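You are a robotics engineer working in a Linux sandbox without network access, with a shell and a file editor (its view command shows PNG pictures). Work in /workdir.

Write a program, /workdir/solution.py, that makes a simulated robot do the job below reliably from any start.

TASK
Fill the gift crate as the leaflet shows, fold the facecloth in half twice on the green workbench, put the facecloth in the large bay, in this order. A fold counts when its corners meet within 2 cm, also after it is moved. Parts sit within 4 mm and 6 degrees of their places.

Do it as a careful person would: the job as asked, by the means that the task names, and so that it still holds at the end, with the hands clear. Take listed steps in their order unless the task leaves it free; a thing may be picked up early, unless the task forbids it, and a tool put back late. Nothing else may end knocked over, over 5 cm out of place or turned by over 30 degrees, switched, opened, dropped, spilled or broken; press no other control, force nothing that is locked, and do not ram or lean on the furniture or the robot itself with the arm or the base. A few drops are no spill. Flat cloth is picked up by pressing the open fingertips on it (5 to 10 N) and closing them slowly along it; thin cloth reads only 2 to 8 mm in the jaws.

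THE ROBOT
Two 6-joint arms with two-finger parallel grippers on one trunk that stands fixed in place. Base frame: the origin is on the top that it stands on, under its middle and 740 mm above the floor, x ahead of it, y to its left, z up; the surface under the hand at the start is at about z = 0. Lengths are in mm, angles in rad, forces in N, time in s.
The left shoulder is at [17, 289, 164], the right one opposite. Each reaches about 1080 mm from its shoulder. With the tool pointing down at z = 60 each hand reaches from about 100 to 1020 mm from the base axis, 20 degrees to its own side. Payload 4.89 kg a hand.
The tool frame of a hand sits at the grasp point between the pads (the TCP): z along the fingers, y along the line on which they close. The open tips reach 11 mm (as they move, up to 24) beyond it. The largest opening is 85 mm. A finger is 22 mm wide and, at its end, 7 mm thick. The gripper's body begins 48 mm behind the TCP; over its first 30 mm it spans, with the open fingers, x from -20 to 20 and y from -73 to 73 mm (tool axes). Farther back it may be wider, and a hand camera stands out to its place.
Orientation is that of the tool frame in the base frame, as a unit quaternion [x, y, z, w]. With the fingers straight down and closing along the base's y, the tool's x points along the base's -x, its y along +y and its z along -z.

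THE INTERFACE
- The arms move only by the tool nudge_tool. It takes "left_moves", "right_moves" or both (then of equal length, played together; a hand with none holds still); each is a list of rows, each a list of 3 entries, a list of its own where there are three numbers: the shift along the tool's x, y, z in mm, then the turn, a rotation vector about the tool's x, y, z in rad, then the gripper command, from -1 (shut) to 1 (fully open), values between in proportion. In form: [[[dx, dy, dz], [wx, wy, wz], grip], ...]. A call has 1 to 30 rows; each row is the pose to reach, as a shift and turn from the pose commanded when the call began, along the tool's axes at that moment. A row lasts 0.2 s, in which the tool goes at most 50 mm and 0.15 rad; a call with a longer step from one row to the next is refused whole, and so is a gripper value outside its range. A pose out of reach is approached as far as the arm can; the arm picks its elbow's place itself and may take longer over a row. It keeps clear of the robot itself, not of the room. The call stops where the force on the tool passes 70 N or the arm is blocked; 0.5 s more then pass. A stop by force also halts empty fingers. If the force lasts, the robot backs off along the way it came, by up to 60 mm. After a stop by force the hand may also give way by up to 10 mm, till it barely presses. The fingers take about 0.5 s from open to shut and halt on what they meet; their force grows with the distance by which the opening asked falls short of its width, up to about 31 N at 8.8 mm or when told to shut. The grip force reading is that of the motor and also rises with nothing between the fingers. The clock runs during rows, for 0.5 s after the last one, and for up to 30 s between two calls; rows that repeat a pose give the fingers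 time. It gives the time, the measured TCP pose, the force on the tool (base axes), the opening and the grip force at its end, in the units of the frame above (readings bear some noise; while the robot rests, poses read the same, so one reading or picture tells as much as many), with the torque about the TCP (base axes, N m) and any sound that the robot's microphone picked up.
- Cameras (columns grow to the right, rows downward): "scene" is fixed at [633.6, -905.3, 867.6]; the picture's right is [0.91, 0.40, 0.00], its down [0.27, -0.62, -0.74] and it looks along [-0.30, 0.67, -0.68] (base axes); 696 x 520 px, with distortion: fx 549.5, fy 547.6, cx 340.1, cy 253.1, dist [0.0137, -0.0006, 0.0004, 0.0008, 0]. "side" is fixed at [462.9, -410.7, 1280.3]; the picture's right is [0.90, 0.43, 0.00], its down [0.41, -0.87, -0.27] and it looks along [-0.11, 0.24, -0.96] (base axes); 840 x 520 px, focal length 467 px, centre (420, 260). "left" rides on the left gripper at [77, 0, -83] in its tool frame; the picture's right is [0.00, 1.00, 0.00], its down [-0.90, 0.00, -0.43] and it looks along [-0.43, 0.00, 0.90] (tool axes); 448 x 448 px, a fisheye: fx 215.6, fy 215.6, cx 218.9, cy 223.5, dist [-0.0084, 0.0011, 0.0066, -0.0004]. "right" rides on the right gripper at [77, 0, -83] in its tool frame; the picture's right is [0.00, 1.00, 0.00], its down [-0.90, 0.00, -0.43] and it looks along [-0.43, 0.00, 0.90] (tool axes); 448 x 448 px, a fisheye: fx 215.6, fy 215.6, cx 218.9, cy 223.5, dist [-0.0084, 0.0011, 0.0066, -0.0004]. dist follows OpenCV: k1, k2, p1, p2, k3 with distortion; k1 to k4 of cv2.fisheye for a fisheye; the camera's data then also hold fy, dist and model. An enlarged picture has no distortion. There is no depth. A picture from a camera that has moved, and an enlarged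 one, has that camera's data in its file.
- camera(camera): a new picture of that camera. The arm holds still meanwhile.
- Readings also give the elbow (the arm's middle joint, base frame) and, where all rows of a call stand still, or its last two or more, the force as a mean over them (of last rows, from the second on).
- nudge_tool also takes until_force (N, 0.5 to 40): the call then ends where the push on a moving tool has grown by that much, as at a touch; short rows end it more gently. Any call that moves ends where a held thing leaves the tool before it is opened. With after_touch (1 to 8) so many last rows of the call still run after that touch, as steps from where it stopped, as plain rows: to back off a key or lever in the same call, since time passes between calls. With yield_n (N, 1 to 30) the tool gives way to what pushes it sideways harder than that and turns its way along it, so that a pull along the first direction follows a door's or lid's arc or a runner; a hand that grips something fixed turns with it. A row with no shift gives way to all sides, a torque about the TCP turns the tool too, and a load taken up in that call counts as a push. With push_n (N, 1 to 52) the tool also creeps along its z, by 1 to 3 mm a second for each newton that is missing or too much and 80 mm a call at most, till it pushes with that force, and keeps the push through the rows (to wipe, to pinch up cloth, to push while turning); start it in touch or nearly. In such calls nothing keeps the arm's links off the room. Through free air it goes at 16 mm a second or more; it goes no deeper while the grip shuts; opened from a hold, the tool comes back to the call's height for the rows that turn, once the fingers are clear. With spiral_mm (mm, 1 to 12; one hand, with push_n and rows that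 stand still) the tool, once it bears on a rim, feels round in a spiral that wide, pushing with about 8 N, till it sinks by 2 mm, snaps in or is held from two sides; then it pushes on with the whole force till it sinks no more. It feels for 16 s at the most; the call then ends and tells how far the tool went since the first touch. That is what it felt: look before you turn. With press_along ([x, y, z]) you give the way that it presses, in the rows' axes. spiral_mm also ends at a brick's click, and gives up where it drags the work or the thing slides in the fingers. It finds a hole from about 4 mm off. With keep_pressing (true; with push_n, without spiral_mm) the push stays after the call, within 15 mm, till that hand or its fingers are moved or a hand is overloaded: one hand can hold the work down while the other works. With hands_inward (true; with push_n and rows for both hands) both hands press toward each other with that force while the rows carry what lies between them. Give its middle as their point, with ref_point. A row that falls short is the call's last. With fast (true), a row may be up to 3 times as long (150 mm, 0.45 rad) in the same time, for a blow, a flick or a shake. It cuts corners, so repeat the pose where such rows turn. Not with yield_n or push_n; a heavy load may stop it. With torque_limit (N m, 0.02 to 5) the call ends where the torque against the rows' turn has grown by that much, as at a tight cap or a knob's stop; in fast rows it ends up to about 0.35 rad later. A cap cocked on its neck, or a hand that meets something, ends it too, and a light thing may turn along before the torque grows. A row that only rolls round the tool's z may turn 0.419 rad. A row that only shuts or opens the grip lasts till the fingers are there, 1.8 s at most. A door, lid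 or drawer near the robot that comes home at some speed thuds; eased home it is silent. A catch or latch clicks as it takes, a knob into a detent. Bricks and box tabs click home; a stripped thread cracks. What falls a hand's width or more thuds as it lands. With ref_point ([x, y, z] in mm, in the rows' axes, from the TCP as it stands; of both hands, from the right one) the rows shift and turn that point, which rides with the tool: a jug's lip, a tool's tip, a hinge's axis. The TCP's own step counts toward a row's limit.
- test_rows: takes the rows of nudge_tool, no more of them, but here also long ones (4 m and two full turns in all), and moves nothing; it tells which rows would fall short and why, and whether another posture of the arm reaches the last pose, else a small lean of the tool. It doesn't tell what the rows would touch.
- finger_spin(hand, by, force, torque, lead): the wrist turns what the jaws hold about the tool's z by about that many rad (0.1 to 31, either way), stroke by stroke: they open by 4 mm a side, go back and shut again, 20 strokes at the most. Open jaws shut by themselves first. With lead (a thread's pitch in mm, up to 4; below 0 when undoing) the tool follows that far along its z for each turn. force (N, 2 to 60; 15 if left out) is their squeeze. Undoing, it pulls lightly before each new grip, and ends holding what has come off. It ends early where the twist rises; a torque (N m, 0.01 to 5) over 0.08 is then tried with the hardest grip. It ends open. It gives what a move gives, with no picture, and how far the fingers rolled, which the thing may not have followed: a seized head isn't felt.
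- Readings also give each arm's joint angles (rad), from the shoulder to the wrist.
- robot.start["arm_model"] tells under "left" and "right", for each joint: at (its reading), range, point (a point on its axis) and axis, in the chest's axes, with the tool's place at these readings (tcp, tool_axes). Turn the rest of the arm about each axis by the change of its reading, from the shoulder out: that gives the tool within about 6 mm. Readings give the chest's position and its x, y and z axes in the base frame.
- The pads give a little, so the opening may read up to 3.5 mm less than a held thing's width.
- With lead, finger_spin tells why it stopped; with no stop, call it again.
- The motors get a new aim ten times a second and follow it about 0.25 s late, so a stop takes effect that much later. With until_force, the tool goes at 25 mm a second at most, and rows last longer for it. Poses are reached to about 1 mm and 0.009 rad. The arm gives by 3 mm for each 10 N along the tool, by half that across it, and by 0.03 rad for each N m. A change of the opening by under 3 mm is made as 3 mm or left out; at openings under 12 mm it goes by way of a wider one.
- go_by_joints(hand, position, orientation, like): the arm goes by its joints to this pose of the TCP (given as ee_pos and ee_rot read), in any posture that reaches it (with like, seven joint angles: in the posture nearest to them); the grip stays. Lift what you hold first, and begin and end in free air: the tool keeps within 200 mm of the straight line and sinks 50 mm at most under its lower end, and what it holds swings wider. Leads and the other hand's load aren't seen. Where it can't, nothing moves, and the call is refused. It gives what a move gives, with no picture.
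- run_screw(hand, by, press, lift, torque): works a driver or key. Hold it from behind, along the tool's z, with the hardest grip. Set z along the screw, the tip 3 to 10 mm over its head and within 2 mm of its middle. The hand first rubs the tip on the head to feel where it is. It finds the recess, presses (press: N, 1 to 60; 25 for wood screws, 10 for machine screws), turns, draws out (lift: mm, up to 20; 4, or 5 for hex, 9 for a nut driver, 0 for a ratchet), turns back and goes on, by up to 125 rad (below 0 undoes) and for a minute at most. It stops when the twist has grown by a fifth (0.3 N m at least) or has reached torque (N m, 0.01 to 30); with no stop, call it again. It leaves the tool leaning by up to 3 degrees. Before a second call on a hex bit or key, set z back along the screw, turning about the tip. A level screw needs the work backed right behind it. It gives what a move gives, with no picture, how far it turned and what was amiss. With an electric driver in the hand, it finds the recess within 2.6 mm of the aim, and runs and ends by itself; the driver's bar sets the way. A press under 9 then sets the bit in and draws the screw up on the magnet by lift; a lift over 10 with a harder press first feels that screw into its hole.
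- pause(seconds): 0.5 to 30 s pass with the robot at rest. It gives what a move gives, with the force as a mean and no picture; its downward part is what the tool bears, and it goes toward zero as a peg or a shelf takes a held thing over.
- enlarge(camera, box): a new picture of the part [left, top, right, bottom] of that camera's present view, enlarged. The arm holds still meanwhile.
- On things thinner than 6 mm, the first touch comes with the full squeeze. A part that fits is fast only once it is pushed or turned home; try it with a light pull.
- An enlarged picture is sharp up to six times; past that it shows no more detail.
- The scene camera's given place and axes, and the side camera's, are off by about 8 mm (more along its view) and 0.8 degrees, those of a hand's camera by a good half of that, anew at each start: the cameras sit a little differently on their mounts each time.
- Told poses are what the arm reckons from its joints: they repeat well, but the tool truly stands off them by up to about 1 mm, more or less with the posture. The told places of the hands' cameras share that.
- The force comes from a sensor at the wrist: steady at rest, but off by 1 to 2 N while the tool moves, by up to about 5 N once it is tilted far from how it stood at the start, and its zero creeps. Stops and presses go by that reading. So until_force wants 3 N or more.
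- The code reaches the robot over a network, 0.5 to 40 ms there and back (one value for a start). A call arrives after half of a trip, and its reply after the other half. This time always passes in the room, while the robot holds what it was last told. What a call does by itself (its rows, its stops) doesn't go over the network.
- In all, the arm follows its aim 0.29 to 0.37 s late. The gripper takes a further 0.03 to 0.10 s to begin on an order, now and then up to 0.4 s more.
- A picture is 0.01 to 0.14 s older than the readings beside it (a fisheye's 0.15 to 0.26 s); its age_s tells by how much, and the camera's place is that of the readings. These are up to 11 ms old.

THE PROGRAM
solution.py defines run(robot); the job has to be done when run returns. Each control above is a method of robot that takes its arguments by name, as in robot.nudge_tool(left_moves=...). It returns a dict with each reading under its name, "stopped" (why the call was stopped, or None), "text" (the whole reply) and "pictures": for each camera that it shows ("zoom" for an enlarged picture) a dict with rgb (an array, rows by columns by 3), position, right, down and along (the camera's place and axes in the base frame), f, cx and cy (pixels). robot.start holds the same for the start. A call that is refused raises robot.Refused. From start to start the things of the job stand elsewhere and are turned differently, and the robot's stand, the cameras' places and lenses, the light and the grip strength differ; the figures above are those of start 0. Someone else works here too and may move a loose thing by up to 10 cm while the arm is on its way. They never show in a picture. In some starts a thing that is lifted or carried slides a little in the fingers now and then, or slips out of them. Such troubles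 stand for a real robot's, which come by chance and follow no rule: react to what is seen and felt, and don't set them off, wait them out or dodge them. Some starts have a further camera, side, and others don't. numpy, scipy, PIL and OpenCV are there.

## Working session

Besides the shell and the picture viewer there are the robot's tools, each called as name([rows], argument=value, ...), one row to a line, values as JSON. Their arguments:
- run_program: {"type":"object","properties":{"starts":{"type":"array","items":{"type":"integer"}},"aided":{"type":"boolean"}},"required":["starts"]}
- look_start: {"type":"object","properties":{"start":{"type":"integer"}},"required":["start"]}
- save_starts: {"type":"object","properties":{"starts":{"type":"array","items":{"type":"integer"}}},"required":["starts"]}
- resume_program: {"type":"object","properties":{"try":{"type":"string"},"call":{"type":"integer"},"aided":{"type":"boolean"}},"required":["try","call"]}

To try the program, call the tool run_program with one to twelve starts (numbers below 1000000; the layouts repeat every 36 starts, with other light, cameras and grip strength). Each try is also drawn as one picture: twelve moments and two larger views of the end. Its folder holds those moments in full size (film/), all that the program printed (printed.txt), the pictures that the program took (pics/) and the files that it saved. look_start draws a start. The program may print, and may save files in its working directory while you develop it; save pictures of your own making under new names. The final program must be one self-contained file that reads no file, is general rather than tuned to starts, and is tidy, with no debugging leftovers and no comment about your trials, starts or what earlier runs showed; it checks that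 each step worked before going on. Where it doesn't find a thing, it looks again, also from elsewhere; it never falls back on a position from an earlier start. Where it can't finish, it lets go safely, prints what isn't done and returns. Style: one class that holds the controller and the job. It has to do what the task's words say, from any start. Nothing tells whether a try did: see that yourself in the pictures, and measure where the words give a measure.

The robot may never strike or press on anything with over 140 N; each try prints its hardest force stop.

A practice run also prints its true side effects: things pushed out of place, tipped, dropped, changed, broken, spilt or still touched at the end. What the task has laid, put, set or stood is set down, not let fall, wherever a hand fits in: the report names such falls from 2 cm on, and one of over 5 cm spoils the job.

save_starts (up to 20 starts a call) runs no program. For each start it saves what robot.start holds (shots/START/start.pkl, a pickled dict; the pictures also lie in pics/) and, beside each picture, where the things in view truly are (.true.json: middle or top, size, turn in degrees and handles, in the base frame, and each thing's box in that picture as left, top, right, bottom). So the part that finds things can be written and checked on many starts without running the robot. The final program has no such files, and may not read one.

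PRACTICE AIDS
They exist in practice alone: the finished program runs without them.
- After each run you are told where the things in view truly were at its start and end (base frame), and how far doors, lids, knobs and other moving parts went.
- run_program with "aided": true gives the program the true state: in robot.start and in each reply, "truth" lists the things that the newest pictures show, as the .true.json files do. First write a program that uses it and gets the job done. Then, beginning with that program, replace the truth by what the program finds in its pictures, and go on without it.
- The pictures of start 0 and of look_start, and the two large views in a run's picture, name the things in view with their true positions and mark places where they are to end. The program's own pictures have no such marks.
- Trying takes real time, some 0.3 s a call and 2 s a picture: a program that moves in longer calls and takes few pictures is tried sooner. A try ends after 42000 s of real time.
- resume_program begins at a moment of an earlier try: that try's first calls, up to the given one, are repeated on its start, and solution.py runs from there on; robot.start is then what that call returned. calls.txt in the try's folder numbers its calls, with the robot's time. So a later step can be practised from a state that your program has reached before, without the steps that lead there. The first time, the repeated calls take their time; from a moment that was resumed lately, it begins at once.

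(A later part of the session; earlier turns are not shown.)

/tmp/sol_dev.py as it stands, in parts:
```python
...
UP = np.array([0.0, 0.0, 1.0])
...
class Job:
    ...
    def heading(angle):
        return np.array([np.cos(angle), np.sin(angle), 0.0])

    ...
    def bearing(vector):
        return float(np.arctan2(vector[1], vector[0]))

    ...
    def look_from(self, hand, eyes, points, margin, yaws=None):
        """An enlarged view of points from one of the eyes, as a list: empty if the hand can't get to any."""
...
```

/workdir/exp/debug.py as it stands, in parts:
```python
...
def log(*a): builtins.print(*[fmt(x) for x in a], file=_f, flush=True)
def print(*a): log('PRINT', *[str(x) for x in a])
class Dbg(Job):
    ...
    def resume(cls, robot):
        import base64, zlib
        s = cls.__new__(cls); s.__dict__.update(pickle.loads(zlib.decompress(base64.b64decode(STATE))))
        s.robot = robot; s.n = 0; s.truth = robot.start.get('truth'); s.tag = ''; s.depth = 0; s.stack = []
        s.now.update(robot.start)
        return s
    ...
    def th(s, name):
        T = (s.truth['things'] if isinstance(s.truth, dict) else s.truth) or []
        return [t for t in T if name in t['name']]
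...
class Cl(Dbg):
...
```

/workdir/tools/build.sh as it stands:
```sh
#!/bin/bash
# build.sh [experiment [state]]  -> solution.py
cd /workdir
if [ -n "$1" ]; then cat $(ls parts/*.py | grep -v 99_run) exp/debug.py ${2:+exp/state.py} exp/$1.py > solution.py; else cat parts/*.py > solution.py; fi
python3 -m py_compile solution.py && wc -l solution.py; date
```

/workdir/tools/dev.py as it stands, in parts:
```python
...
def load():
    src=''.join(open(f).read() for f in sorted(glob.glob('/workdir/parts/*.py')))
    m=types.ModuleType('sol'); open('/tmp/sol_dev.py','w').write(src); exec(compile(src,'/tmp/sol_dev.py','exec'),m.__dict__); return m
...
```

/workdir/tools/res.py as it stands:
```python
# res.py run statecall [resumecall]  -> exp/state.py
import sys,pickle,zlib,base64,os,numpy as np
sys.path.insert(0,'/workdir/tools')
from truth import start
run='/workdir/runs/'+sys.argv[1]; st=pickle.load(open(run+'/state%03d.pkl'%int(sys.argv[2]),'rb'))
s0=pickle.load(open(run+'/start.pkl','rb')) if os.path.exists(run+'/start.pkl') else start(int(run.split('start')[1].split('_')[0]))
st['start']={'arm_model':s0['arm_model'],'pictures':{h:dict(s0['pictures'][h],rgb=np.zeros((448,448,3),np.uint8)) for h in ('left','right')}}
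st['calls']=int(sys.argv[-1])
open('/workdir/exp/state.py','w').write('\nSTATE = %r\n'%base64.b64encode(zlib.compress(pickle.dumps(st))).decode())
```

```bash
cd /workdir && cat parts/35_parts.py
```

```text
    # ------------------------------------------------------------------ taking parts

    def grips(self, thing):
        """The ways to hold a part: place and axes of the tool in the part's frame, its width there, a merit."""
        kind, (x, y, z), ways = thing["kind"], np.eye(3), []
        if kind in DIVIDERS:
            length, thickness, height = DIVIDERS[kind]
            for sign in (1.0, -1.0):
                for along in (0.0, 50.0, -50.0, 92.0, -92.0) if kind == "long" else (0.0,):
                    ways.append((along * x + sign * (height - 22.0) * z, -sign * z, y, 2 * thickness, -abs(along) / 4))
                if kind == "long":
                    ways += [(along * x + sign * (thickness + 0.4) * y, -sign * y, x, 11.0, -15.0) for along in (75.0, -75.0)]
                else:
                    ways.append((-sign * (thickness - 0.7) * y, -sign * y, x, 2 * length, -15.0))
                    ways.append((sign * (length - 20.0) * x, -sign * x, y, 2 * thickness, -15.0))
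        else:
            radius, _, neck, cap_radius, height = BOTTLES[kind]
            for angle in np.arange(0.0, np.pi, np.pi / 8):
                across, tips = self.heading(angle), (height / 2 - min(height - neck - 0.5, 17.0)) * z
                ways += [(tips, -self.turn(swing * across) @ z, across, 2 * cap_radius, -20.0 * abs(swing)) for swing in (0.0, 0.4, -0.4)]
                ways.append(((18.0 - height / 2) * z, z, self.heading(angle), 2 * radius, -15.0))
            down = self.unit(-thing["axes"][2] * [1.0, 1.0, 0.0] + [1e-6, 0.0, 0.0])
            for foot, swing in itertools.product((0.25, 0.15, 0.4), (0.0, 0.3, -0.3)):
                way = self.turn(swing * z) @ down
                ways.append(((foot - 0.5) * height * z + 8.0 * way, way, np.cross(z, way), 2 * radius,
                             -15.0 - 20.0 * abs(foot - 0.25) - 10.0 * abs(swing)))
        return [{"place": tips - self.tip_reach(width) * way, "axes": np.c_[np.cross(sign * across, way), sign * across, way],
                 "width": width, "merit": merit} for tips, way, across, width, merit in ways for sign in (1.0, -1.0)]

    def grip_pose(self, hand, thing, grip):
        return self.pose_of(hand, self.placed(thing, grip["place"]), thing["axes"] @ grip["axes"])

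    def backed(self, pose, distance):
        return self.shifted(pose, -distance * self.axes(pose)[:, 2])

    def plan_pick(self, name, hands=HANDS[::-1]):
        """The best hand, grip and opening for a loose part, and how much room they leave."""
        thing, best = self.things[name], {"room": -1000.0, "merit": -np.inf}
        for hand, grip in itertools.product(hands, self.grips(thing)):
            pose = self.grip_pose(hand, thing, grip)
            ease = (grip["merit"] - 10.0 * np.linalg.norm(pose[3:5]) - 1.5 * abs(self.twist(hand, pose))
                    - np.linalg.norm(pose[:3] - self.base(hand)) / 50.0
                    - 8.0 * sum(np.abs((pose - other) * [1, 1, 1, 100, 100, 50]).max() < 25.0 for other in self.tried))
            if np.linalg.norm(pose[3:5]) > 0.75 or ease + 43.0 < best["merit"]:
                continue
            for spare in (24.0, 12.0):
                room = min(self.clearance(hand, self.backed(pose, back), grip["width"] + spare, (name,)) for back in (0.0, 40.0, 85.0))
                merit = ease + 3.0 * min(room, 8.0) + 0.3 * min(room, 30.0) + 0.4 * spare
                if merit > best["merit"]:
                    best = dict(grip, hand=hand, pose=pose, gap=grip["width"] + spare, room=room, merit=merit)
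                if room > 8.0 or room < -100.0:
                    break
        return best

    def pick(self, kind):
        """Look closely at a loose part of this kind, take it and lift it. Gives the hand that holds it."""
        if not self.loose(kind):
            self.survey()
        if not self.loose(kind):
            raise RuntimeError(f"the {NAMES[kind]} was not found")
        name = max(self.loose(kind), key=lambda name: self.plan_pick(name)["merit"])
        self.make_room([name])
        plan, thing = self.plan_pick(name), self.things[name]
        if plan["room"] < -2.0:
            self.note(name, None)
            raise RuntimeError(f"there is no room to take the {NAMES[kind]}")
        hand = plan["hand"]
        pose = plan["pose"]
        self.tried.append(pose)
        level = 310.0 if kind == "long" else 250.0
        eyes = [np.r_[thing["place"][:2], level + rise] for rise in (0.0, 60.0)]
        views = self.look_from(hand, eyes, self.corners(thing), 35.0, [pose[5], pose[5] + 1.57, pose[5] - 1.57])
        for last in (False, True):
            if last:
                self.travel(hand, self.backed(self.grip_pose(hand, thing, plan), 85.0), gap=plan["gap"])
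                views.append(self.look(hand, self.corners(thing), 30.0))
            if views:
                thing = self.settled(thing, views, 8.0 if last else 12.0)
                if self.fit(thing, views[-1:], 4.0, SLACK_NEAR)["support"] < 0.45:
                    self.note(name, None)
                    self.survey()
                    raise RuntimeError(f"the {NAMES[kind]} is no longer where it was seen")
                self.note(name, thing)
        pose = self.grip_pose(hand, thing, plan)
        self.take(hand, thing, plan, pose)
        self.note(name, None)
        self.go(hand, self.shifted(self.pose(hand), UP * 25.0), step=8.0)
        self.go(hand, self.shifted(self.pose(hand), UP * 85.0), step=25.0)
        self.check_hold(hand)
        return hand

    def take(self, hand, thing, grip, pose):
        """Close in on a thing and shut the fingers on it."""
        self.go(hand, self.backed(pose, grip.get("depth", 34.0)), step=25.0)
        if self.corners(thing)[:, 2].max() < 35.0 and thing["kind"] in DIVIDERS:
            self.move(hand, self.backed(pose, -8.0), step=2.5, until_force=4.0)
            self.back_off(hand, 0.5)
            missed = np.linalg.norm(self.pose(hand)[:3] - pose[:3]) > 6.0
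        else:
            missed = not self.move(hand, pose, step=5.0, until_force=5.0) and np.linalg.norm(self.pose(hand)[:3] - pose[:3]) > 5.0
        if missed:
            raise RuntimeError(f"the fingers met something on their way to the {NAMES[thing['kind']]}")
        self.set_gap(hand, max(grip["width"] - 4.0, 0.0), rows=3)
        self.set_gap(hand, 0.0)
        if not grip["width"] - 4.5 < self.opening(hand) < grip["width"] + 3.0 or self.opening(hand) < 1.0:
            self.set_gap(hand, grip["gap"])
            raise RuntimeError(f"the fingers did not get the {NAMES[thing['kind']]}")
        place, axes = self.tool(hand)
        squared = self.turn(np.cross(axes.T @ thing["axes"] @ grip["axes"][:, 1], [0.0, 1.0, 0.0])) @ axes.T @ thing["axes"]
        pinch = (self.placed(thing, grip["place"]) - place) @ axes * [1.0, 0.0, 1.0]
        self.held[hand] = dict(self.thing(thing["kind"], pinch - squared @ grip["place"], squared), width=self.opening(hand))

    def back_off(self, hand, distance):
        """From a touch, back along the tool till it presses no more, and that much farther."""
        pressing = max(-np.dot(self.now[hand + "_force"], self.tool(hand)[1][:, 2]), 0.0)
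        self.move(hand, self.backed(self.pose(hand), distance + min(0.03 * pressing, 1.0)))

    def check_hold(self, hand):
        held = self.held[hand]
        if self.opening(hand) < max(held["width"] - 8.0, min(0.4 * held["width"], 1.2)):
            self.held[hand] = None
            raise RuntimeError(f"the {NAMES[held['kind']]} slipped out of the fingers")

    def carried(self, hand, pose=None):
        """The held thing in the base frame, with the tool where it is or at a pose."""
        place, axes = self.tool(hand) if pose is None else (pose[:3], self.axes(pose))
        held = self.held[hand]
        return dict(held, place=place + axes @ held["place"], axes=axes @ held["axes"])

    def note_carried(self, hand, thing):
        place, axes = self.tool(hand)
        self.held[hand].update(place=(thing["place"] - place) @ axes, axes=axes.T @ thing["axes"])

    def holding_pose(self, hand, place, axes):
        """The pose of the tool that brings its held thing to this place and these axes."""
        tool_axes = axes @ self.held[hand]["axes"].T
        return self.pose_of(hand, place - tool_axes @ self.held[hand]["place"], tool_axes)

    def let_go(self, hand, spare=14.0, back=70.0):
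        self.gap[hand] = max(self.opening(hand) - 2.0, 0.0)
        self.set_gap(hand, min(self.opening(hand) + spare, FULL_GAP), rows=3)
        self.held[hand] = None
        self.go(hand, self.backed(self.pose(hand), back), step=18.0)

    # ------------------------------------------------------------------ turning a part upright

    def plan_hand_over(self, giver):
        """Poses of both hands at which the other one can take the held part by its top."""
        taker, held, best = self.other(giver), self.held[giver], {"merit": -np.inf}
        grips = [grip for grip in self.grips(held) if grip["merit"] == 0.0]
        across = held["axes"].T[:, 1]
        if held["kind"] in BOTTLES:
            grips = sorted(grips, key=lambda grip: -abs(grip["axes"][:, 1] @ across))[:2]
        middle = self.things["crate"]["place"][1]
        leans = [(0.0, 0.0)] + [self.lean_to(self.heading(way), angle) for angle in (0.5, 0.8, 1.2, 1.57) for way in np.arange(8) * np.pi / 4]
        for grip, lean, yaw, x in itertools.product(grips, leans, np.arange(8) * np.pi / 4, (560.0, 480.0)):
            taking = self.unwound(taker, self.at([x, middle - 40.0, 300.0], None, yaw, lean))
            axes = self.axes(taking) @ grip["axes"].T
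            giving = self.holding_pose(giver, taking[:3] - axes @ grip["place"], axes)
            ease = -sum(8.0 * (pose[3:5] @ pose[3:5]) + 2.0 * abs(self.twist(hand, pose))
                        for hand, pose in ((giver, giving), (taker, taking)))
            if ease + 40.0 < best["merit"]:
                continue
            room = min(self.clearance(giver, giving), self.clearance(taker, taking), self.clearance(taker, self.backed(taking, 90.0)))
            if room > 15.0:
                room = min(room, self.arms_apart({giver: giving, taker: taking}, 40.0, fingers=False))
                if room > 5.0 and min(room, 40.0) + ease > best["merit"]:
                    best = dict(grip, merit=min(room, 40.0) + ease, giving=giving, gap=grip["width"] + 30.0)
        return best

    def hand_over(self, giver):
        """Pass a part that was taken lying to the other hand, which takes it by its top."""
        taker, plan = self.other(giver), self.plan_hand_over(giver)
        if "giving" not in plan:
            raise RuntimeError("the hands cannot reach each other")
        self.park(taker)
        self.travel(giver, plan["giving"])
        self.check_hold(giver)
        self.travel(taker, self.backed(self.grip_pose(taker, self.carried(giver), plan), 110.0), gap=plan["gap"])
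        self.fit_carried(giver, [self.look(hand, self.corners(self.carried(giver)), 25.0) for hand in HANDS])
        thing = self.carried(giver)
        self.take(taker, thing, plan, self.grip_pose(taker, thing, plan))
        self.let_go(giver, 20.0, 90.0)
        self.check_hold(taker)
        self.park(giver)
        return taker

    # ------------------------------------------------------------------ seating parts

    def seating_pose(self, hand, step, way, lift=0.0):
        """The pose that holds the part at its place, or so much above it, in one of its alike ways round."""
        goal, held = self.goal(step, lift), self.held[hand]
        if step[0] in BOTTLES:
            across = self.bearing(held["axes"][1])
            axes = goal["axes"] @ self.turn(UP * ((0.0, np.pi, 0.5, np.pi - 0.5)[way] - across))
        else:
            axes = goal["axes"] @ np.diag([(1, 1, 1), (-1, -1, 1), (1, -1, -1), (-1, 1, -1)][way])
        return self.holding_pose(hand, goal["place"], axes)

    def plan_seating(self, hand, step):
        """The best way round for the held part; None if this hold allows none."""
        best = (-np.inf, None)
        for way in range(4):
            pose = self.seating_pose(hand, step, way)
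            room = min(self.clearance(hand, self.shifted(pose, UP * lift), self.opening(hand) + 12.0, load=False) for lift in (0.0, 60.0, 120.0))
            merit = min(room, 6.0) - 2.0 * abs(self.twist(hand, pose)) - 3.0 * (way > 1)
            if room > 0.5 and np.linalg.norm(pose[3:5]) < 0.8 and merit > best[0]:
                best = (merit, way)
        return best[1]

    def post_watcher(self, hand, step, way):
        """Bring the other hand to where its camera sees the crate and the part over it from the side."""
        watcher, place = self.other(hand), self.goal(step, 30.0)["place"]
        side = 1.0 if watcher == "left" else -1.0
        eyes = [place + 290.0 * self.heading(side * angle) + UP * height for height in (220.0, 290.0) for angle in (0.9, 1.15, 0.65, 1.45)]
        beside = [self.seating_pose(hand, step, way, lift) for lift in (0.0, 70.0, 150.0)]
        pose = self.vantage(watcher, eyes, np.r_[self.rim(), [place + UP * 60.0] * 6], beside=beside)
        if pose is None:
            raise RuntimeError("there is no place to watch the crate from")
        if np.abs((self.pose(watcher) - pose) * [1, 1, 1, 100, 100, 100]).max() > 5.0:
            self.travel(watcher, pose, gap=FULL_GAP)

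    def aligned_views(self, hand, points):
        """Close views of both hands on these points, the other hand's made to agree with this one's on the crate."""
        lookers = (hand, self.other(hand))
        wide = [self.look(looker, self.rim(), 15.0) for looker in lookers]
        crates = [self.fit(self.things["crate"], [view], 10.0, SLACK_COARSE) for view in wide]
        if min(crate["support"] for crate in crates) < 0.5:
            crates[1] = self.find_crate(wide[1:])
            crates[0] = self.fit(crates[1], wide[:1], 10.0, SLACK_COARSE)
            if min(crate["support"] for crate in crates) < 0.4:
                self.go(hand, self.shifted(self.pose(hand), UP * 100.0))
                self.park(hand)
                self.find_crate_again(self.other(hand))
                raise RuntimeError("the crate is no longer where it was seen")
        self.note("crate", crates[0])
        views = [self.look(looker, points, 12.0 + np.ptp(points, axis=0).max() / 14) for looker in lookers]
        swing = crates[0]["axes"] @ crates[1]["axes"].T
        shift = crates[0]["place"] - swing @ crates[1]["place"]
        views[1].update(place=shift + swing @ views[1]["place"], axes=swing @ views[1]["axes"],
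                        tool=(shift + swing @ views[1]["tool"][0], swing @ views[1]["tool"][1]))
        return views

    def fit_carried(self, hand, views):
        """Find the held part in views. Between the pads it can only slide and swing."""
        thing, (place, axes) = self.carried(hand), self.tool(hand)
        slack = (8.0, 3.0, 8.0, 0.001, 0.2, 0.01 if thing["kind"] == "long" else 0.001)
        fits = [self.fit(thing, views, 6.0, slack, frame=axes)]
        if fits[0]["support"] < 0.7:
            for sag, swing in itertools.product((0.0, 9.0), (0.0, 0.15, -0.15, 0.35, -0.35)):
                swung = self.turn(swing * axes[:, 1])
                guess = dict(thing, place=place + swung @ (thing["place"] - place) - sag * UP, axes=swung @ thing["axes"])
                fits.append(self.fit(guess, views, 12.0, slack, frame=axes))
        thing = max(fits, key=lambda thing: thing["support"] + 0.05 * (thing is fits[0]))
        thing = self.fit(self.slid(thing, views), views, 3.0, slack, frame=axes)
        if thing["support"] > 0.3:
            self.note_carried(hand, thing)
        return thing["support"] > 0.3

    def measure_carried(self, hand):
        """See how the held part stands to the crate."""
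        self.check_hold(hand)
        if not self.fit_carried(hand, self.aligned_views(hand, self.corners(self.carried(hand)))):
            raise RuntimeError(f"the {NAMES[self.held[hand]['kind']]} cannot be made out in the fingers")

    def seat(self, hand, step, way):
        """Line the held part up over its place, lower it to the crate's floor and let go."""
        kind, low = step[0], CRATE_RIM - CRATE_FLOOR + 4.0
        self.post_watcher(hand, step, way)
        self.travel(hand, self.seating_pose(hand, step, way, 100.0 if kind in BOTTLES else 62.0))
        self.measure_carried(hand)
        for attempt in range(4):
            for _ in range(3):
                goal = self.seating_pose(hand, step, way, low)
                self.go(hand, self.at(goal, max(goal[2] + 3.0, self.pose(hand)[2] - 5.0), goal[5], goal[3:5]), goal, step=15.0)
                if kind in BOTTLES and not attempt:
                    break
                self.go_exactly(hand, goal)
                self.measure_carried(hand)
                goal = self.seating_pose(hand, step, way, low)
                if np.abs(self.corners(self.carried(hand, goal)) - self.corners(self.carried(hand))).max() < 2.0:
                    break
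            self.go_exactly(hand, goal)
            if self.lower(hand, step, way):
                break
            self.withdraw(hand, step, way)
        else:
            raise RuntimeError(f"the {NAMES[kind]} does not go into its place")
        self.let_go(hand, 12.0, 100.0)

    def lower(self, hand, step, way):
        """Lower the part, a divider feeling for its slots; True if it reaches the crate's floor."""
        floor, across = self.seating_pose(hand, step, way)[2], self.tool(hand)[1][:, 1]
        unloaded = across @ self.now[hand + "_torque"]

        def sink(level, force, step):
            pose = self.pose(hand)
            return self.move(hand, self.at(pose, level, pose[5], pose[3:5]), step=step, until_force=force)

        for radius in (1.5, 1.5, 2.0, 2.0, 2.5, None) if step[0] in DIVIDERS else ():
            free = sink(floor + SLOT_TOP - CRATE_FLOOR - 4.5, 3.5, 1.2)
            if free and abs(across @ self.now[hand + "_torque"] - unloaded) < 0.12:
                break
            if radius is None:
                return False
            self.rub(hand, radius, 0.0 if free else 1.2, radius / 100.0 * (step[0] == "long"))
        sink(floor - 5.0, 6.0, 2.5)
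        return self.pose(hand)[2] < floor + 2.5

    def rub(self, hand, radius, press, swing):
        """Press lightly and go round, then to and fro about the vertical: what finds its slot drops in and stays."""
        pose = self.shifted(self.pose(hand), -press * UP)
        path = [self.shifted(pose, radius * min(1.0, angle / 4.0 + 0.2) * self.heading(angle)) for angle in np.linspace(0.0, 10.0, 16)]
        path += [pose + [0.0, 0.0, 0.0, 0.0, 0.0, swing * np.sin(angle)] for angle in np.linspace(0.0, 2 * np.pi, 11 if swing else 1)]
        self.move(hand, *path, pose)

    def withdraw(self, hand, step, way):
        """Set a part level that has not gone home, so that it does not jam, and lift it out."""
        self.measure_carried(hand)
        levels = np.sort(self.corners(self.carried(hand))[:, 2])
        lift = levels[3] - CRATE_FLOOR if step[0] in DIVIDERS else 0.0
        level, pose = self.seating_pose(hand, step, way, lift), self.pose(hand)
        self.go(hand, self.at(pose, max(level[2], pose[2]), pose[5], level[3:5]), step=4.0)
        pose = self.pose(hand)
        self.go(hand, self.at(pose, self.seating_pose(hand, step, way, CRATE_RIM + 5.0)[2], pose[5], pose[3:5]), step=8.0)
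        self.measure_carried(hand)

    def in_place(self, hand, step):
        """Whether a part that has been let go is seen at its place."""
        goal = dict(self.goal(step), **{"hidden below": CRATE_RIM - 2.0})
        views = self.aligned_views(hand, self.corners(goal))
        goal.update(self.goal(step))
        thing = self.fit(goal, views, 5.0, SLACK_NEAR)
        top = UP * (goal["place"][2] - CRATE_FLOOR - self.things["crate"]["place"][2])
        return thing["support"] > 0.3 and np.abs(self.placed(thing, top) - self.placed(goal, top)).max() < 3.5

    def fill(self, step):
        """Get one part into its place."""
        self.tried = []
        for _ in range(6):
            try:
                hand = next((hand for hand in HANDS if self.held[hand]), None) or self.pick(step[0])
                if self.plan_seating(hand, step) is None:
                    hand = self.hand_over(hand)
                way = self.plan_seating(hand, step)
                if way is None:
                    raise RuntimeError(f"the {NAMES[step[0]]} cannot be held over its place")
                self.seat(hand, step, way)
                if not self.in_place(hand, step):
                    raise RuntimeError(f"the {NAMES[step[0]]} is not seen in its place")
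                self.seated.append(step)
                self.note("crate", self.things["crate"])
                return
            except RuntimeError as trouble:
                self.recover(trouble)
        raise RuntimeError(f"the {NAMES[step[0]]} is not in its place")

    def recover(self, trouble):
        """After a step that went wrong: see what the hands still hold, and lift them clear."""
        print("Trying again:", trouble)
        for hand in HANDS:
            try:
                if self.held[hand]:
                    self.check_hold(hand)
            except RuntimeError:
                pass
            pose = self.pose(hand)
            if pose[2] < 170.0:
                self.move(hand, self.backed(pose, 40.0), self.at(self.backed(pose, 40.0), 200.0, pose[5], pose[3:5]), step=20.0)

    # ------------------------------------------------------------------ the leaflet

    def make_room(self, names):
        """Slide the leaflet aside if it stands in the way of an arm that has to take these parts."""
        leaflet, cloud = self.things["leaflet"], self.obstacles["leaflet"]
        rooms = [self.plan_pick(name)["room"] for name in names]
        self.note("leaflet", None)
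        plans = [self.plan_pick(name) for name in names] if min(rooms, default=9.0) < 8.0 else []
        self.note("leaflet", leaflet)
        if not any(room < min(plan["room"], 8.0) - 2.0 for room, plan in zip(rooms, plans)):
            return
        arms = np.concatenate([self.arm_spheres(plan["hand"], self.backed(plan["pose"], back), plan["gap"])
                               for plan in plans if "pose" in plan for back in (0.0, 85.0)])
        for shift in sorted(itertools.product((0.0, -25.0, 25.0), np.arange(30.0, 200.0, 20.0), [0.0]), key=np.linalg.norm):
            if (cdist(arms[:, :3], cloud + shift) - arms[:, 3:]).min() > 14.0 and self.leaflet_fits(np.array(shift)):
                if self.slide_leaflet(np.array(shift)):
                    return

    def leaflet_fits(self, shift):
        """Whether the leaflet's foot meets nothing on its way."""
        leaflet = self.things["leaflet"]
        others = np.concatenate([cloud for name, cloud in self.obstacles.items() if name != "leaflet"])

        def apart(share):
            local = (others[others[:, 2] < 45.0] - leaflet["place"] - share * shift) @ leaflet["axes"]
            return (np.abs(local[:, :2]) - [LEAFLET_FACE[0][0], LEAFLET_HALF]).max(axis=1).min()

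        return min(apart(share) for share in (0.25, 0.5, 0.75, 1.0)) > min(apart(0.0) - 2.0, 10.0)

    def slide_leaflet(self, shift):
        """Take the leaflet by its top edge and slide it over the bench. False if neither hand can."""
        leaflet, best = self.things["leaflet"], (-np.inf, None)
        (front, foot), (back, top) = LEAFLET_FACE
        down = self.unit([front - back, 0.0, foot - top])
        normal = np.cross(down, [0.0, 1.0, 0.0])
        for hand, y, swing, sign in itertools.product(HANDS, np.arange(-180.0, 181.0, 45.0), (0.0, 0.5, -0.5), (1.0, -1.0)):
            way = self.turn(swing * normal) @ down
            grip = {"place": np.array([back, y, top]) + 24.0 * down - 24.0 * way, "axes": np.c_[np.cross(sign * normal, way), sign * normal, way]}
            pose = self.grip_pose(hand, leaflet, grip)
            rooms = [self.clearance(hand, self.backed(pose, distance), only_arm=True) for distance in (0.0, 80.0)]
            self.note("leaflet", dict(leaflet, place=leaflet["place"] + shift))
            rooms += [self.clearance(hand, self.backed(self.shifted(pose, shift), distance), only_arm=True) for distance in (0.0, 80.0)]
            self.note("leaflet", leaflet)
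            merit = (min(*rooms, 22.0) - abs(y) / 60.0 - 4.0 * abs(swing) - abs(self.twist(hand, pose))
                     - max(np.linalg.norm(pose[:3] - self.base(hand)) - 450.0, 0.0) / 50.0)
            if min(rooms) > 8.0 and merit > best[0]:
                best = (merit, (hand, pose))
        if best[1] is None:
            return False
        hand, pose = best[1]
        self.travel(hand, self.backed(pose, 80.0), gap=50.0)
        self.go(hand, pose, step=15.0)
        self.set_gap(hand, 0.0, rows=6)
        pose = self.pose(hand)
        self.move(hand, self.shifted(pose, UP * 1.5), self.shifted(pose, shift + UP * 1.5), self.shifted(pose, shift), step=10.0)
        self.note("leaflet", dict(leaflet, place=leaflet["place"] + self.pose(hand)[:3] * [1, 1, 0] - pose[:3] * [1, 1, 0]))
        self.set_gap(hand, 40.0, rows=3)
        self.go(hand, self.backed(self.pose(hand), 80.0), step=20.0)
        self.measure_leaflet(hand)
        return True
```

```bash
cd /workdir
cat > exp/c10.py <<'E'

def run(robot):
    s = Cl.resume(robot)
    try:
        C = np.array(s.th('facecloth')[0]['own_corners'], float); c = C.mean(axis=0); log(C)
        m = np.array(s.th('facecloth')[0]['centre'], float); d = s.bearing(c - m)
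        for az, el, r in ((0, 1.5, 200), (0, 0.9, 220), (0.8, 0.8, 230), (-0.8, 0.8, 230), (np.pi, 0.9, 220), (1.57, 0.8, 230)):
            eyes = [c + (r + k) * (np.cos(el) * s.heading(d + az) + np.sin(el) * UP) for k in (0, 50, 100)]
            v = s.look_from('left', eyes, c[None], 45.0); log(az, el, len(v), s.n)
    except Exception: log(traceback.format_exc())
    log('END', s.calls, s.now['time_s'])
E
python3 tools/res.py 026_start1 115; tools/build.sh c10 state; cat tools/vv.py tools/dev.py tools/sn.py; cat parts/25_fit.py | head -70
```

```text
1887 solution.py
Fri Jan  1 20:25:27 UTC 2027
from dev import *
# vv.py run ncols scale ids...   draws the views with the things known at that time
run='/workdir/runs/'+sys.argv[1]; s=int(run.split('start')[1].split('_')[0]); j=job(s%36 if s>=40 else s); ims=[]
for i in sys.argv[4:]:
    v=pickle.load(open(run+'/v%03d.pkl'%int(i),'rb')); j.mount=v['mount']
    th=[t for n,t in v['things'].items()]
    h=v['held'][v['camera']]
    if h: th.append(dict(h,place=v['tool'][0]+v['tool'][1]@h['place'],axes=v['tool'][1]@h['axes']))
    im=draw(j,v,th) if not i.startswith('0') else bgr(v)
    cv2.putText(im,i+' '+v['camera']+' '+v['tag'].split('/')[-1],(3,16),0,.55,(0,0,255),2); ims.append(im)
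montage(ims,int(sys.argv[2]),'/workdir/view/a.png',float(sys.argv[3])); print(ims[0].shape)
import sys,pickle,glob,types,numpy as np,cv2
sys.path.insert(0,'/workdir/tools')
from truth import *
from mont import montage
np.set_printoptions(precision=2,suppress=True,linewidth=170)
def load():
    src=''.join(open(f).read() for f in sorted(glob.glob('/workdir/parts/*.py')))
    m=types.ModuleType('sol'); open('/tmp/sol_dev.py','w').write(src); exec(compile(src,'/tmp/sol_dev.py','exec'),m.__dict__); return m
S=load()
class Fake:
    def __init__(s,n): s.start=start(n)
def job(n=0): return S.Job(Fake(n))
def views(run): return [pickle.load(open(f,'rb')) for f in sorted(glob.glob(run+'/v*.pkl'))]
def bgr(v): return np.ascontiguousarray(v['rgb'][:,:,::-1])
def tr(v,name):
    T=v['truth']['things'] if isinstance(v['truth'],dict) else v['truth']
    return [t for t in T if t['name']==name]
def tthing(j,t):
    n=t['name']; a=np.radians(t['yaw']); c=np.array(t['centre'],float); Rz=lambda a:j.turn([0,0,a])
    if 'crate' in n: return j.thing('crate',c*[1,1,0],Rz(a-np.pi/2))
    if 'leaflet' in n: return j.thing('leaflet',c*[1,1,0],Rz(a-np.pi/2))
    if 'divider' in n: return j.thing(n.split()[0],c,Rz(a)@j.turn([np.radians(t['tilt']) if t['tilt']>30 else 0,0,0]))
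    return j.thing(n.split()[0],c,np.eye(3))
def draw(j,v,things,im=None,k=1):
    im=cv2.resize(bgr(v),None,fx=k,fy=k,interpolation=cv2.INTER_CUBIC) if im is None else im
    for t in things:
        for P,c in j.shape(t['kind']):
            own,n=j.silhouette(v,t,P)
            for p in j.project(v,j.placed(t,own)): cv2.circle(im,tuple(((p+.5)*k*16-8).astype(int).tolist()),12,(0,0,255) if t['support']>0.5 else (255,0,255),-1,cv2.LINE_AA,4)
    return im
def calibrated(s,run):
    j=job(s); V=views(run); T=pickle.load(open(run+'/truth.pkl','rb')); out={}
    for h in ('left','right'):
        j.balance(j.as_view(start(s)['pictures'][h],h))
        W=[v for v in V if v['camera']==h and v['tag']=='crate']
        if W: out[h]=j.fit(tthing(j,[t for t in T if 'crate' in t['name']][0]),W,14,S.SLACK_LEVEL,h)
    return j,V,T,out
from dev import *
# sn.py ncols size run[:from:to] ...  snapshots and top views of cloth runs in time order
import os,re
n=int(sys.argv[1]); size=int(sys.argv[2]); rows=[]
for a in sys.argv[3:]:
    r,*rng=a.split(':'); run='/workdir/runs/'+r; j=job(0); ims=[]; k=0
    for l in open(run+'/log.txt'):
        if not l.startswith('CLOTH') or 'report' in l: continue
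        w=l.split()
        if w[1]=='snap':
            k+=1; im=cv2.imread(sorted(glob.glob(run+'/snap*'))[k-1])
        else:
            v=pickle.load(open(run+'/v%03d.pkl'%int(re.search(r' v(\d+) ',l).group(1)),'rb')); j.mount=v['mount']; t=tr(v,'facecloth')[0]; K=np.array(t['own_corners']); c=np.array(t['centre'])
            half=230 if t['lies_open']>0.28 or t['top_z']>60 else 130; g=np.linspace(half,-half,460)
            im=j.sample(bgr(v),j.project(v,np.stack(np.broadcast_arrays(c[0]+g[:,None],c[1]+g[None,:],6.0),-1)))
            for i,q in enumerate(K): p=(int(230+(c[1]-q[1])*230/half),int(230+(c[0]-q[0])*230/half)); cv2.circle(im,p,3,(255,0,0),-1); cv2.putText(im,str(i),p,0,.6,(0,0,0),2)
        im=cv2.resize(im,(size,size),interpolation=cv2.INTER_AREA); cv2.putText(im,'%s #%d %s'%(r.split('start')[1],len(ims),w[2] if w[1]=='snap' else w[1]),(3,14),0,.5,(0,0,255),1); ims.append(im)
    if len(rng)==1: ims=[ims[int(i)] for i in rng[0].split(',') if int(i)<len(ims)]
    elif rng: ims=ims[int(rng[0]):int(rng[1])]
    rows+=ims+[np.zeros((size,size,3),np.uint8)]*(-len(ims)%n)
montage(rows,n,'/workdir/view/a.png')

    # ------------------------------------------------------------------ colours

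    def balance(self, view):
        """Take a camera's colour cast from the green of the bench."""
        logs = np.log(cv2.GaussianBlur(view["rgb"].astype(np.float32), (0, 0), 0.8) + 8.0)
        red, blue = logs[..., 0] - logs[..., 1], logs[..., 2] - logs[..., 1]
        green = (abs(red + 0.27) < 0.18) & (abs(blue + 0.16) < 0.28) & (logs[..., 1] > 4.55)
        if green.mean() > 0.02:
            self.gain[view["camera"]] = np.exp([-0.23 - np.median(red[green]), 0.0, -0.14 - np.median(blue[green])])

    @staticmethod
    def ramp(values, low, high):
        return np.clip((values - low) / (high - low), 0.0, 1.0)

    def shade(self, view, colour):
        """Per pixel, from 0 to 1, how well it matches a colour."""
        if "hsv" not in view:
            view["smooth"] = cv2.GaussianBlur(view["rgb"].astype(np.float32), (0, 0), 0.7)
            balanced = view["smooth"] * (self.gain[view["camera"]] / 255.0).astype(np.float32)
            view["hsv"] = cv2.split(cv2.cvtColor(balanced, cv2.COLOR_RGB2HSV))
        if colour not in view:
            hue, saturation, value = view["hsv"]
            middle, spread, least = COLOURS[colour]
            if colour in ("wood", "brown"):
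                hue = hue - 4.0 * self.ramp(saturation, 0.6, 1.0)
            if colour == "brown":
                hue = hue - np.clip(hue - middle, 0.0, 8.0 * self.ramp(value, 0.36, 0.2))
            match = self.ramp(abs(self.wrap(hue, middle, 360.0) - middle), spread + 2.0, spread - 2.0)
            match = match * self.ramp(saturation, least - 0.05, least + 0.05) * self.ramp(value, 0.05, 0.13)
            if colour == "white":
                match = self.ramp(saturation, 0.27, 0.19) * self.ramp(value, 0.3, 0.45)
            elif colour == "orange":
                match = match * self.ramp(saturation + value, 1.3, 1.42)
            elif colour == "brown":
                match = match * self.ramp(saturation + value, 1.48, 1.36)
            view[colour] = match.astype(np.float32)
        return view[colour]

    # ------------------------------------------------------------------ fitting shapes to pictures

    @staticmethod
    def box(half, middle=(0.0, 0.0, 0.0)):
        return np.array(list(itertools.product((-1.0, 1.0), repeat=3))) * half + middle

    @staticmethod
    def rings(profile):
        angles = np.linspace(0.0, 2 * np.pi, 36, endpoint=False)
        return np.concatenate([np.c_[radius * np.cos(angles), radius * np.sin(angles), np.full(36, z)]
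                               for z, radius in profile])

    def shape(self, kind):
        """A thing as convex solids in its own frame, each with its colour."""
        if kind == "crate":
            return [(self.box(CRATE_HALF, (0.0, 0.0, CRATE_HALF[2])), "wood")]
        if kind == "leaflet":
            return [(np.array([[x, y, z] for x, z in LEAFLET_FACE for y in (-LEAFLET_HALF, LEAFLET_HALF)]), "white")]
        if kind in DIVIDERS:
            return [(self.box(DIVIDERS[kind]), "brown")]
        radius, shoulder, neck, cap_radius, height = BOTTLES[kind]
        neck_radius = min(cap_radius, radius - 4.0) - 1.0
        body = [(0.0, radius - 1.5), (1.5, radius), (shoulder, radius),
                ((shoulder + neck) / 2, 0.6 * radius + 0.4 * neck_radius), (neck, neck_radius)]
        cap = [(neck, cap_radius), (height - 0.8, cap_radius), (height, cap_radius - 0.8)]
        return [(self.rings(body) - UP * height / 2, kind), (self.rings(cap) - UP * height / 2, "white")]

    def thing(self, kind, place, axes):
        return {"kind": kind, "place": np.array(place, float), "axes": np.array(axes, float), "support": 0.0}

    @staticmethod
```

resume_program(try="026_start1", call=115, aided=true)

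```text
start 1: the program ran to its end; ended at 303 s after 8 calls; force stops 0; side effects: none; picture: runs/030_start1/film.png
truly, at the start (base frame, mm): pine gift crate middle [558.0, 6.0, 20.0], turned 95.0 degrees; long divider middle [550.0, -183.0, 26.0], turned 180.0 degrees; short divider middle [649.0, -240.0, 26.0], turned 90.0 degrees; short divider middle [583.0, -240.0, 26.0], turned 90.0 degrees; short divider middle [517.0, -240.0, 26.0], turned 90.0 degrees; short divider middle [451.0, -240.0, 26.0], turned 90.0 degrees; pink serum bottle middle [649.0, -472.0, 42.0], turned 16.0 degrees; teal toner flask middle [743.0, -223.0, 48.0], turned -59.0 degrees; orange sun lotion bottle middle [569.0, -469.0, 20.0], turned 175.0 degrees; purple night cream jar middle [413.0, -454.0, 28.0], turned -86.0 degrees; blue cleanser bottle middle [600.0, -310.0, 47.0], turned -180.0 degrees; facecloth middle [524.0, 361.0, 23.0], its own corners [[501.0, 292.0, 3.0], [581.0, 358.0, 3.0], [535.0, 511.0, 3.0], [458.0, 282.0, 3.0]], 30% lying open; green workbench top [350.0, 80.0, 0.0], turned 90.0 degrees; large bay top [585.0, 8.0, 5.0], turned 95.0 degrees; board of gift parts middle [550.0, -280.0, 8.0], turned 90.0 degrees; gift set leaflet middle [236.0, -42.0, 133.0], turned 76.0 degrees
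truly, at the end (base frame, mm): pine gift crate middle [558.0, 6.0, 20.0], turned 95.0 degrees; long divider middle [550.0, -183.0, 26.0], turned 180.0 degrees; short divider middle [649.0, -240.0, 26.0], turned 90.0 degrees; short divider middle [583.0, -240.0, 26.0], turned 90.0 degrees; short divider middle [517.0, -240.0, 26.0], turned 90.0 degrees; short divider middle [451.0, -240.0, 26.0], turned 90.0 degrees; pink serum bottle middle [649.0, -472.0, 42.0], turned 16.0 degrees; teal toner flask middle [743.0, -223.0, 48.0], turned -59.0 degrees; orange sun lotion bottle middle [569.0, -469.0, 20.0], turned 175.0 degrees; purple night cream jar middle [413.0, -454.0, 28.0], turned -86.0 degrees; blue cleanser bottle middle [600.0, -310.0, 47.0], turned -180.0 degrees; facecloth middle [398.0, 371.0, 13.0], its own corners [[296.0, 335.0, 12.0], [328.0, 326.0, 23.0], [309.0, 328.0, 4.0], [317.0, 322.0, 9.0]], 28% lying open; green workbench top [350.0, 80.0, 0.0], turned 90.0 degrees; large bay top [585.0, 8.0, 5.0], turned 95.0 degrees; gift set leaflet middle [252.0, -47.0, 133.0], turned 80.0 degrees; board of gift parts middle [550.0, -280.0, 8.0], turned 90.0 degrees
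```

```bash
cd /workdir && cat runs/030_start1/log.txt | cut -c1-200 | head -20; cd tools && python3 vv.py 030_start1 3 0.6 $(ls ../runs/030_start1/v*.pkl | sed 's/.*v0/0/; s/.pkl//')
```

```text
[[296.0, 335.0, 12.0], [328.0, 326.0, 23.0], [309.0, 328.0, 4.0], [317.0, 322.0, 9.0]]
0 1.5 1 1
0 0.9 1 2
0.8 0.8 0 2
-0.8 0.8 0 2
3.14 0.9 0 2
1.57 0.8 1 3
END 123 302.5
(448, 448, 3)
```

View /workdir/view/a.png

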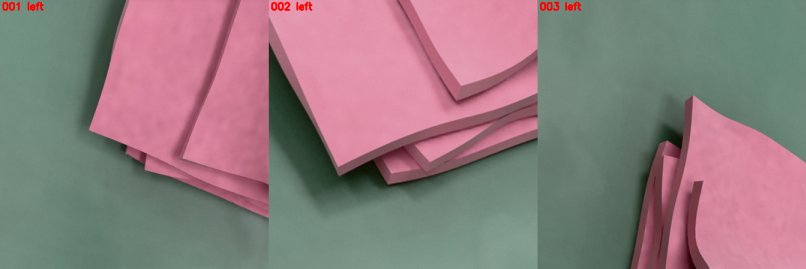

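```bash
cd /workdir && cat tools/t_strip.py tools/t_lane.py tools/t_f3.py exp/c1.py | cut -c1-260; cat tools/truth.py; for r in 015_start1 017_start1 025_start1 026_start1; do python3 - <<E
import pickle,glob
for f in sorted(glob.glob('/workdir/runs/$r/v*.pkl')):
    v=pickle.load(open(f,'rb')); T=v['truth']['things'] if isinstance(v['truth'],dict) else v['truth']
    L=[t['centre'] for t in T if 'leaflet' in t['name']]
    if L: print('$r',v['call'],L[0],end=' | ')
print()
E
done
```

```text
from t_lane import *
import itertools,sys
def room1(j,place,way,tilt,leans=(0,.15,.3,.45)):
    return max(j.clearance('right',j.pinch_pose('right',place,way,j.lean_to(way,a)+tilt),40) for a in leans)
for s in map(int,sys.argv[1:]):
    j=cloth_scene(s)
    if j is None: continue
    crate=j.things['crate']['place']; others=np.r_[j.obstacles['crate'],j.obstacles['leaflet'][:29]]; best=[]
    for ang in (0,-.2,-.4,-.6,-.8):
        al,ac=j.heading(ang),j.heading(ang+np.pi/2); b=(-99,)
        for x in np.arange(380,560,15.):
            for y in np.arange(130,330,5.):
                m=np.array([x,crate[1]+y,0]); loc=(others-m)@np.c_[al,ac]
                if np.maximum(np.abs(loc[:,0])-150,np.abs(loc[:,1]-72)-72).min()>18: break
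            for dy in (0,15):
                p=m+(20+dy)*ac
                r=room1(j,p+122*al,ac,j.lean_to(-al,.12))
                if r>b[0]:
                    r2=room1(j,p-126*al+22*S.UP,ac,0*al[:2])
                    b=max(b,(round(min(r,r2)),int(x),int(y+dy)))
        best.append(b)
    print(s,*best,flush=True)
from t_plan import *
def cloth_scene(s):
    j=scene(s)
    if 'leaflet' not in j.things: return None
    for n in j.loose(): j.note(n,None)
    j.seated=list(S.STEPS); j.note('crate',j.things['crate'])
    wb=truth(s)['green workbench'][0]['top']; j.bench=cv2.convexHull(j.patch(np.array(wb),395,595)[:,:2].astype(np.float32))[:,0]
    return j
if __name__=='__main__':
  for s in range(36):
    j=cloth_scene(s)
    if j is None: continue
    t0=time.time(); j.choose_lane(); t1=time.time()-t0; out=[]
    for sense in (1,-1):
        path=[(117,0),(117,90),(175,292),(170,237),(-50,30),(-92,8)]
        st=j.plan_lead([j.station(252,-sense*a,h) for a,h in path])
        out.append(st and ' '.join('%d%d'%tuple(round(np.linalg.norm(x[h][3:5])/.15) for h in S.HANDS) for x in st))
    print(s,j.lane[0][:2],round(j.bearing(j.lane[2]),1),out,'%.1f %.1f'%(t1,time.time()-t0-t1),flush=True)
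from dev import *
import itertools
def state(run,call):
    j=job(int(run.split('start')[1].split('_')[0])); j.__dict__.update(pickle.load(open('/workdir/runs/%s/state%03d.pkl'%(run,call),'rb'))); return j
def explain(j,st):
    for flips in itertools.product((0,1),repeat=2):
        out=[]
        for pl in st:
            r=j.stance(pl,dict(zip(S.HANDS,flips)))
            if r: out.append(''.join(str(round(np.linalg.norm(r[h][3:5])*10)) for h in r))
            else: out.append(''.join(h[0].upper() for h in pl if not j.stance({h:pl[h]},dict(zip(S.HANDS,flips)))) or 'A')
        print(flips,*out, bool(j.stances(st,dict(zip(S.HANDS,flips)))))
if __name__=='__main__':
    j=state('025_start1',94); P=np.array([[585,216,0],[642,345,0],[360,463,0],[310,331,0]],float)
    j.plan_lead=lambda st: explain(j,st)
    for Q in (P,np.roll(P,2,0),P-20*j.lane[1]):
        try: j.second_fold(Q)
        except RuntimeError: print()

class X(Dbg):
    def top(s, c, tag=''):
        s.tag = tag
        s.move('left', s.over('left', np.r_[c[:2], 0], 480, 0, 0.2), gap=85)
        v = s.look('left', [np.r_[c[:2], 0] + d for d in ([220, 220, 0], [-220, 220, 0], [220, -220, 0], [-220, -220, 0])])
        t = s.th('facecloth')[0]; K = np.array(t['own_corners'])
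        log(tag, s.n, 'call', s.calls, s.now['time_s'], K, t['lies_open'], t['top_z'])
        o = s.cloth_outline(v)
        return K, o, s.cloth_tips(o)
    def yaw(s, h, p, a, period=np.pi, near=None):
        return s.wrap(a, s.outward(h, p) if near is None else near, period)
    def pinch(s, h, p, yaw, gap=55, push=7, rows=5):
        s.move(h, s.at(p, 130, yaw), s.at(p, 45, yaw), gap=gap)
        s.move(h, s.at(p, 5, yaw), until_force=4); z = s.pose(h)[2]
        s.set_gap(h, 0, rows, push_n=push); s.show(h, 'pinch', z)
    def release(s, hs, gap=45):
        s.set_gap(hs, gap, 1)
        s.drive({h: [s.shifted(s.pose(h), [0, 0, 90])] for h in hs}, step=30)
    def single_lay(s, tip, end, u):
        p = tip['point'] + 35 * tip['inward']; a = s.bearing(tip['inward']); y = s.yaw('left', p, a)
        s.pinch('left', p, y)
        y2 = s.wrap(y + s.bearing(-u) - a, s.outward('left', end))
        s.move('left', s.at(p, 200, y), s.at(end - u * 330, 440, y2), step=30)
        s.move('left', s.at(end - u * 330, 385, y2), s.at(end - u * 75, 55, y2), s.at(end - u * 35, 33, y2), step=20)
        s.release(['left'])
    def flatten(s):
        cr = s.th('pine gift crate')[0]['centre']; wb = s.th('green workbench')[0]['top']; cl = np.array(s.th('facecloth')[0]['centre'])
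        y0 = cr[1] + 175; X1 = wb[0] + 395; C = np.array([X1 - 210, y0 + 150, 0]); s.C = C
        K, o, tips = s.top(cl, 'heap')
        for it in range(3):
            m = o.mean(0)
            real = [t for t in tips if np.linalg.norm(K[:, :2] - t['point'][:2], axis=1).min() < 20] or tips
            A = max(real, key=lambda t: np.linalg.norm(t['point'][:2] - m))
            end = np.array([C[0] - 30, y0 - 10, 0])
            s.single_lay(A, end, np.array([0, -1., 0]))
            K, o, tips = s.top(C + [0, 30, 0], 'laid')
            A = min(tips, key=lambda t: np.linalg.norm(t['point'] - end)); ia = np.linalg.norm(K - A['point'], axis=1).argmin()
            cand = [(np.linalg.norm(K[(ia + d) % 4, :2] - t['point'][:2]), i) for d in (1, 3) for i, t in enumerate(tips)]
            if min(cand)[0] > 25: log('no B'); continue
            B = tips[min(cand)[1]]
            pa = A['point'] + 35 * A['inward']; pb = B['point'] + 35 * B['inward']
            body = np.sign(np.cross(B['point'] - A['point'], np.r_[o.mean(0), 0] - A['point'])[2])  # +1: body on the left
            ya = s.yaw('right', pa, s.bearing(A['inward']), 2 * np.pi) ; yb = s.yaw('left', pb, s.bearing(B['inward']))
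            s.pinch('right', pa, ya)
            s.pinch('left', pb, yb)
            u = np.array([body, 0, 0.])   # lay direction
            ya2 = ya + s.wrap(s.bearing(-u + [0, 1, 0]) - s.bearing(A['inward'])); yb2 = yb + s.wrap(s.bearing(-u + [0, -1, 0]) - s.bearing(B['inward']))
            log('body', body, ya, ya2, yb, yb2)
            def two(d, z, w=122, lean=0.0):
                a = C + u * d + [0, -w, 0]
                return s.at(a, z, ya2, s.lean_to(a - s.base('right'), lean)), s.at(C + u * d + [0, w, 0], z, yb2)
            def go(P, step): s.drive({'right': [p[0] for p in P], 'left': [p[1] for p in P]}, step=step)
            L = 0.5 if body < 0 else 0
            go([(s.at(pa, 150, ya), s.at(pb, 150, yb)), two(-60, 350, lean=L), two(-170, 350, lean=L)], 25)
            s.tag = 'hang'; s.look('left'); s.show('left'); s.show('right'); log(np.array(s.th('facecloth')[0]['own_corners']))
            go([two(-170, 295, lean=L), two(85, 55), two(125, 33)], 20)
            s.release(['left', 'right'])
            s.move('right', s.shifted(s.pose('right'), [0, 0, 120]), s.at([450, -250, 330]))
            K, o, tips = s.top(C, 'flat')
            if s.th('facecloth')[0]['lies_open'] > 0.9: return K
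        return None
def run(robot):
    s = X(robot); K = s.flatten()
    if K is None: return
    # single arm fold: far edge middle -> near edge middle
    order = np.argsort(K[:, 0]); a = K[order[2:]].mean(0); b = K[order[:2]].mean(0); u = s.unit((b - a) * [1, 1, 0])
    var = int(robot.start['left_ee_pos'][0]) % 2; log('var', var)
    p = a + u * 30; y = s.yaw('left', p, s.bearing(u) + (np.pi / 2 if var else 0))
    s.pinch('left', p, y, 55 if var else 80)
    q = b - u * 25
    s.move('left', *[s.at(p + (q - p) * (1 - np.cos(t)) / 2, 33 + 85 * np.sin(t), y) for t in np.linspace(0.3, np.pi, 10)], step=15)
    s.release(['left']); s.top(s.C, 'fold')
import json,pickle
def truth(s):
    T={}
    for c in ['scene','side','left','right']:
        try: J=json.load(open(f'/workdir/shots/{s}/pics/000_{c}.true.json'))['things']
        except: continue
        for i,t in enumerate(J):
            T[(t['name'],str(t.get('centre',t.get('top'))))]=t
    d={}
    for k,t in T.items(): d.setdefault(t['name'],[]).append(t)
    return d
def start(s): return pickle.load(open(f'/workdir/shots/{s}/start.pkl','rb'))
015_start1 3 [236.0, -42.0, 133.0] | 015_start1 5 [236.0, -42.0, 133.0] | 015_start1 8 [236.0, -42.0, 133.0] | 015_start1 10 [236.0, -42.0, 133.0] | 015_start1 12 [236.0, -42.0, 133.0] | 015_start1 14 [236.0, -42.0, 133.0] | 015_start1 16 [236.0, -42.0, 133.0] | 015_start1 22 [236.0, -42.0, 133.0] | 015_start1 24 [236.0, -42.0, 133.0] | 015_start1 26 [236.0, -42.0, 133.0] | 015_start1 28 [236.0, -42.0, 133.0] | 
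```

```bash
cd /workdir && ls runs/030_start1 runs/027_start1 | head -60 | tr '\n' ' '; echo; python3 - <<'E'
import pickle,glob,json
for r in sorted(glob.glob('/workdir/runs/0[12][0-9]_start1')+glob.glob('/workdir/runs/030_start1')):
    out=[]
    for f in sorted(glob.glob(r+'/v*.pkl')):
        v=pickle.load(open(f,'rb'))
        if not v['truth']: continue
        T=v['truth']['things'] if isinstance(v['truth'],dict) else v['truth']
        L=[(tuple(t['centre'][:2]),t['yaw']) for t in T if 'leaflet' in t['name']]
        if L and (not out or out[-1][1]!=L[0]): out.append((v['call'],L[0]))
    print(r[-10:],out)
E
cat runs/030_start1/calls.txt | tail -9 | cut -c1-200
```

```text
runs/027_start1: calls.txt film film.png log.txt pics printed.txt snap08_0.jpg snap09_c.jpg snap10_c.jpg snap11_up.jpg snap12_open.jpg snap13_c.jpg snap14_c.jpg snap15_up.jpg snap16_open.jpg snap17_c.jpg snap18_c.jpg snap19_up.jpg snap20_open.jpg solution.py  runs/030_start1: calls.txt film film.png log.txt pics printed.txt solution.py v001.pkl v002.pkl v003.pkl 
015_start1 [(3, ((236.0, -42.0), 76.0))]
017_start1 []
018_start1 [(81, ((252.0, -47.0), 80.0))]
019_start1 []
020_start1 [(81, ((252.0, -47.0), 80.0))]
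021_start1 [(106, ((252.0, -47.0), 80.0))]
022_start1 []
023_start1 []
024_start1 []
025_start1 []
026_start1 []
027_start1 []
028_start1 []
029_start1 []
030_start1 [(117, ((252.0, -47.0), 80.0))]
115 286.6 s enlarge
116 289.6 s nudge_tool
117 289.7 s enlarge
118 293.3 s nudge_tool
119 293.3 s enlarge
120 295.8 s nudge_tool
121 301.1 s nudge_tool
122 302.5 s nudge_tool
123 302.5 s enlarge
```

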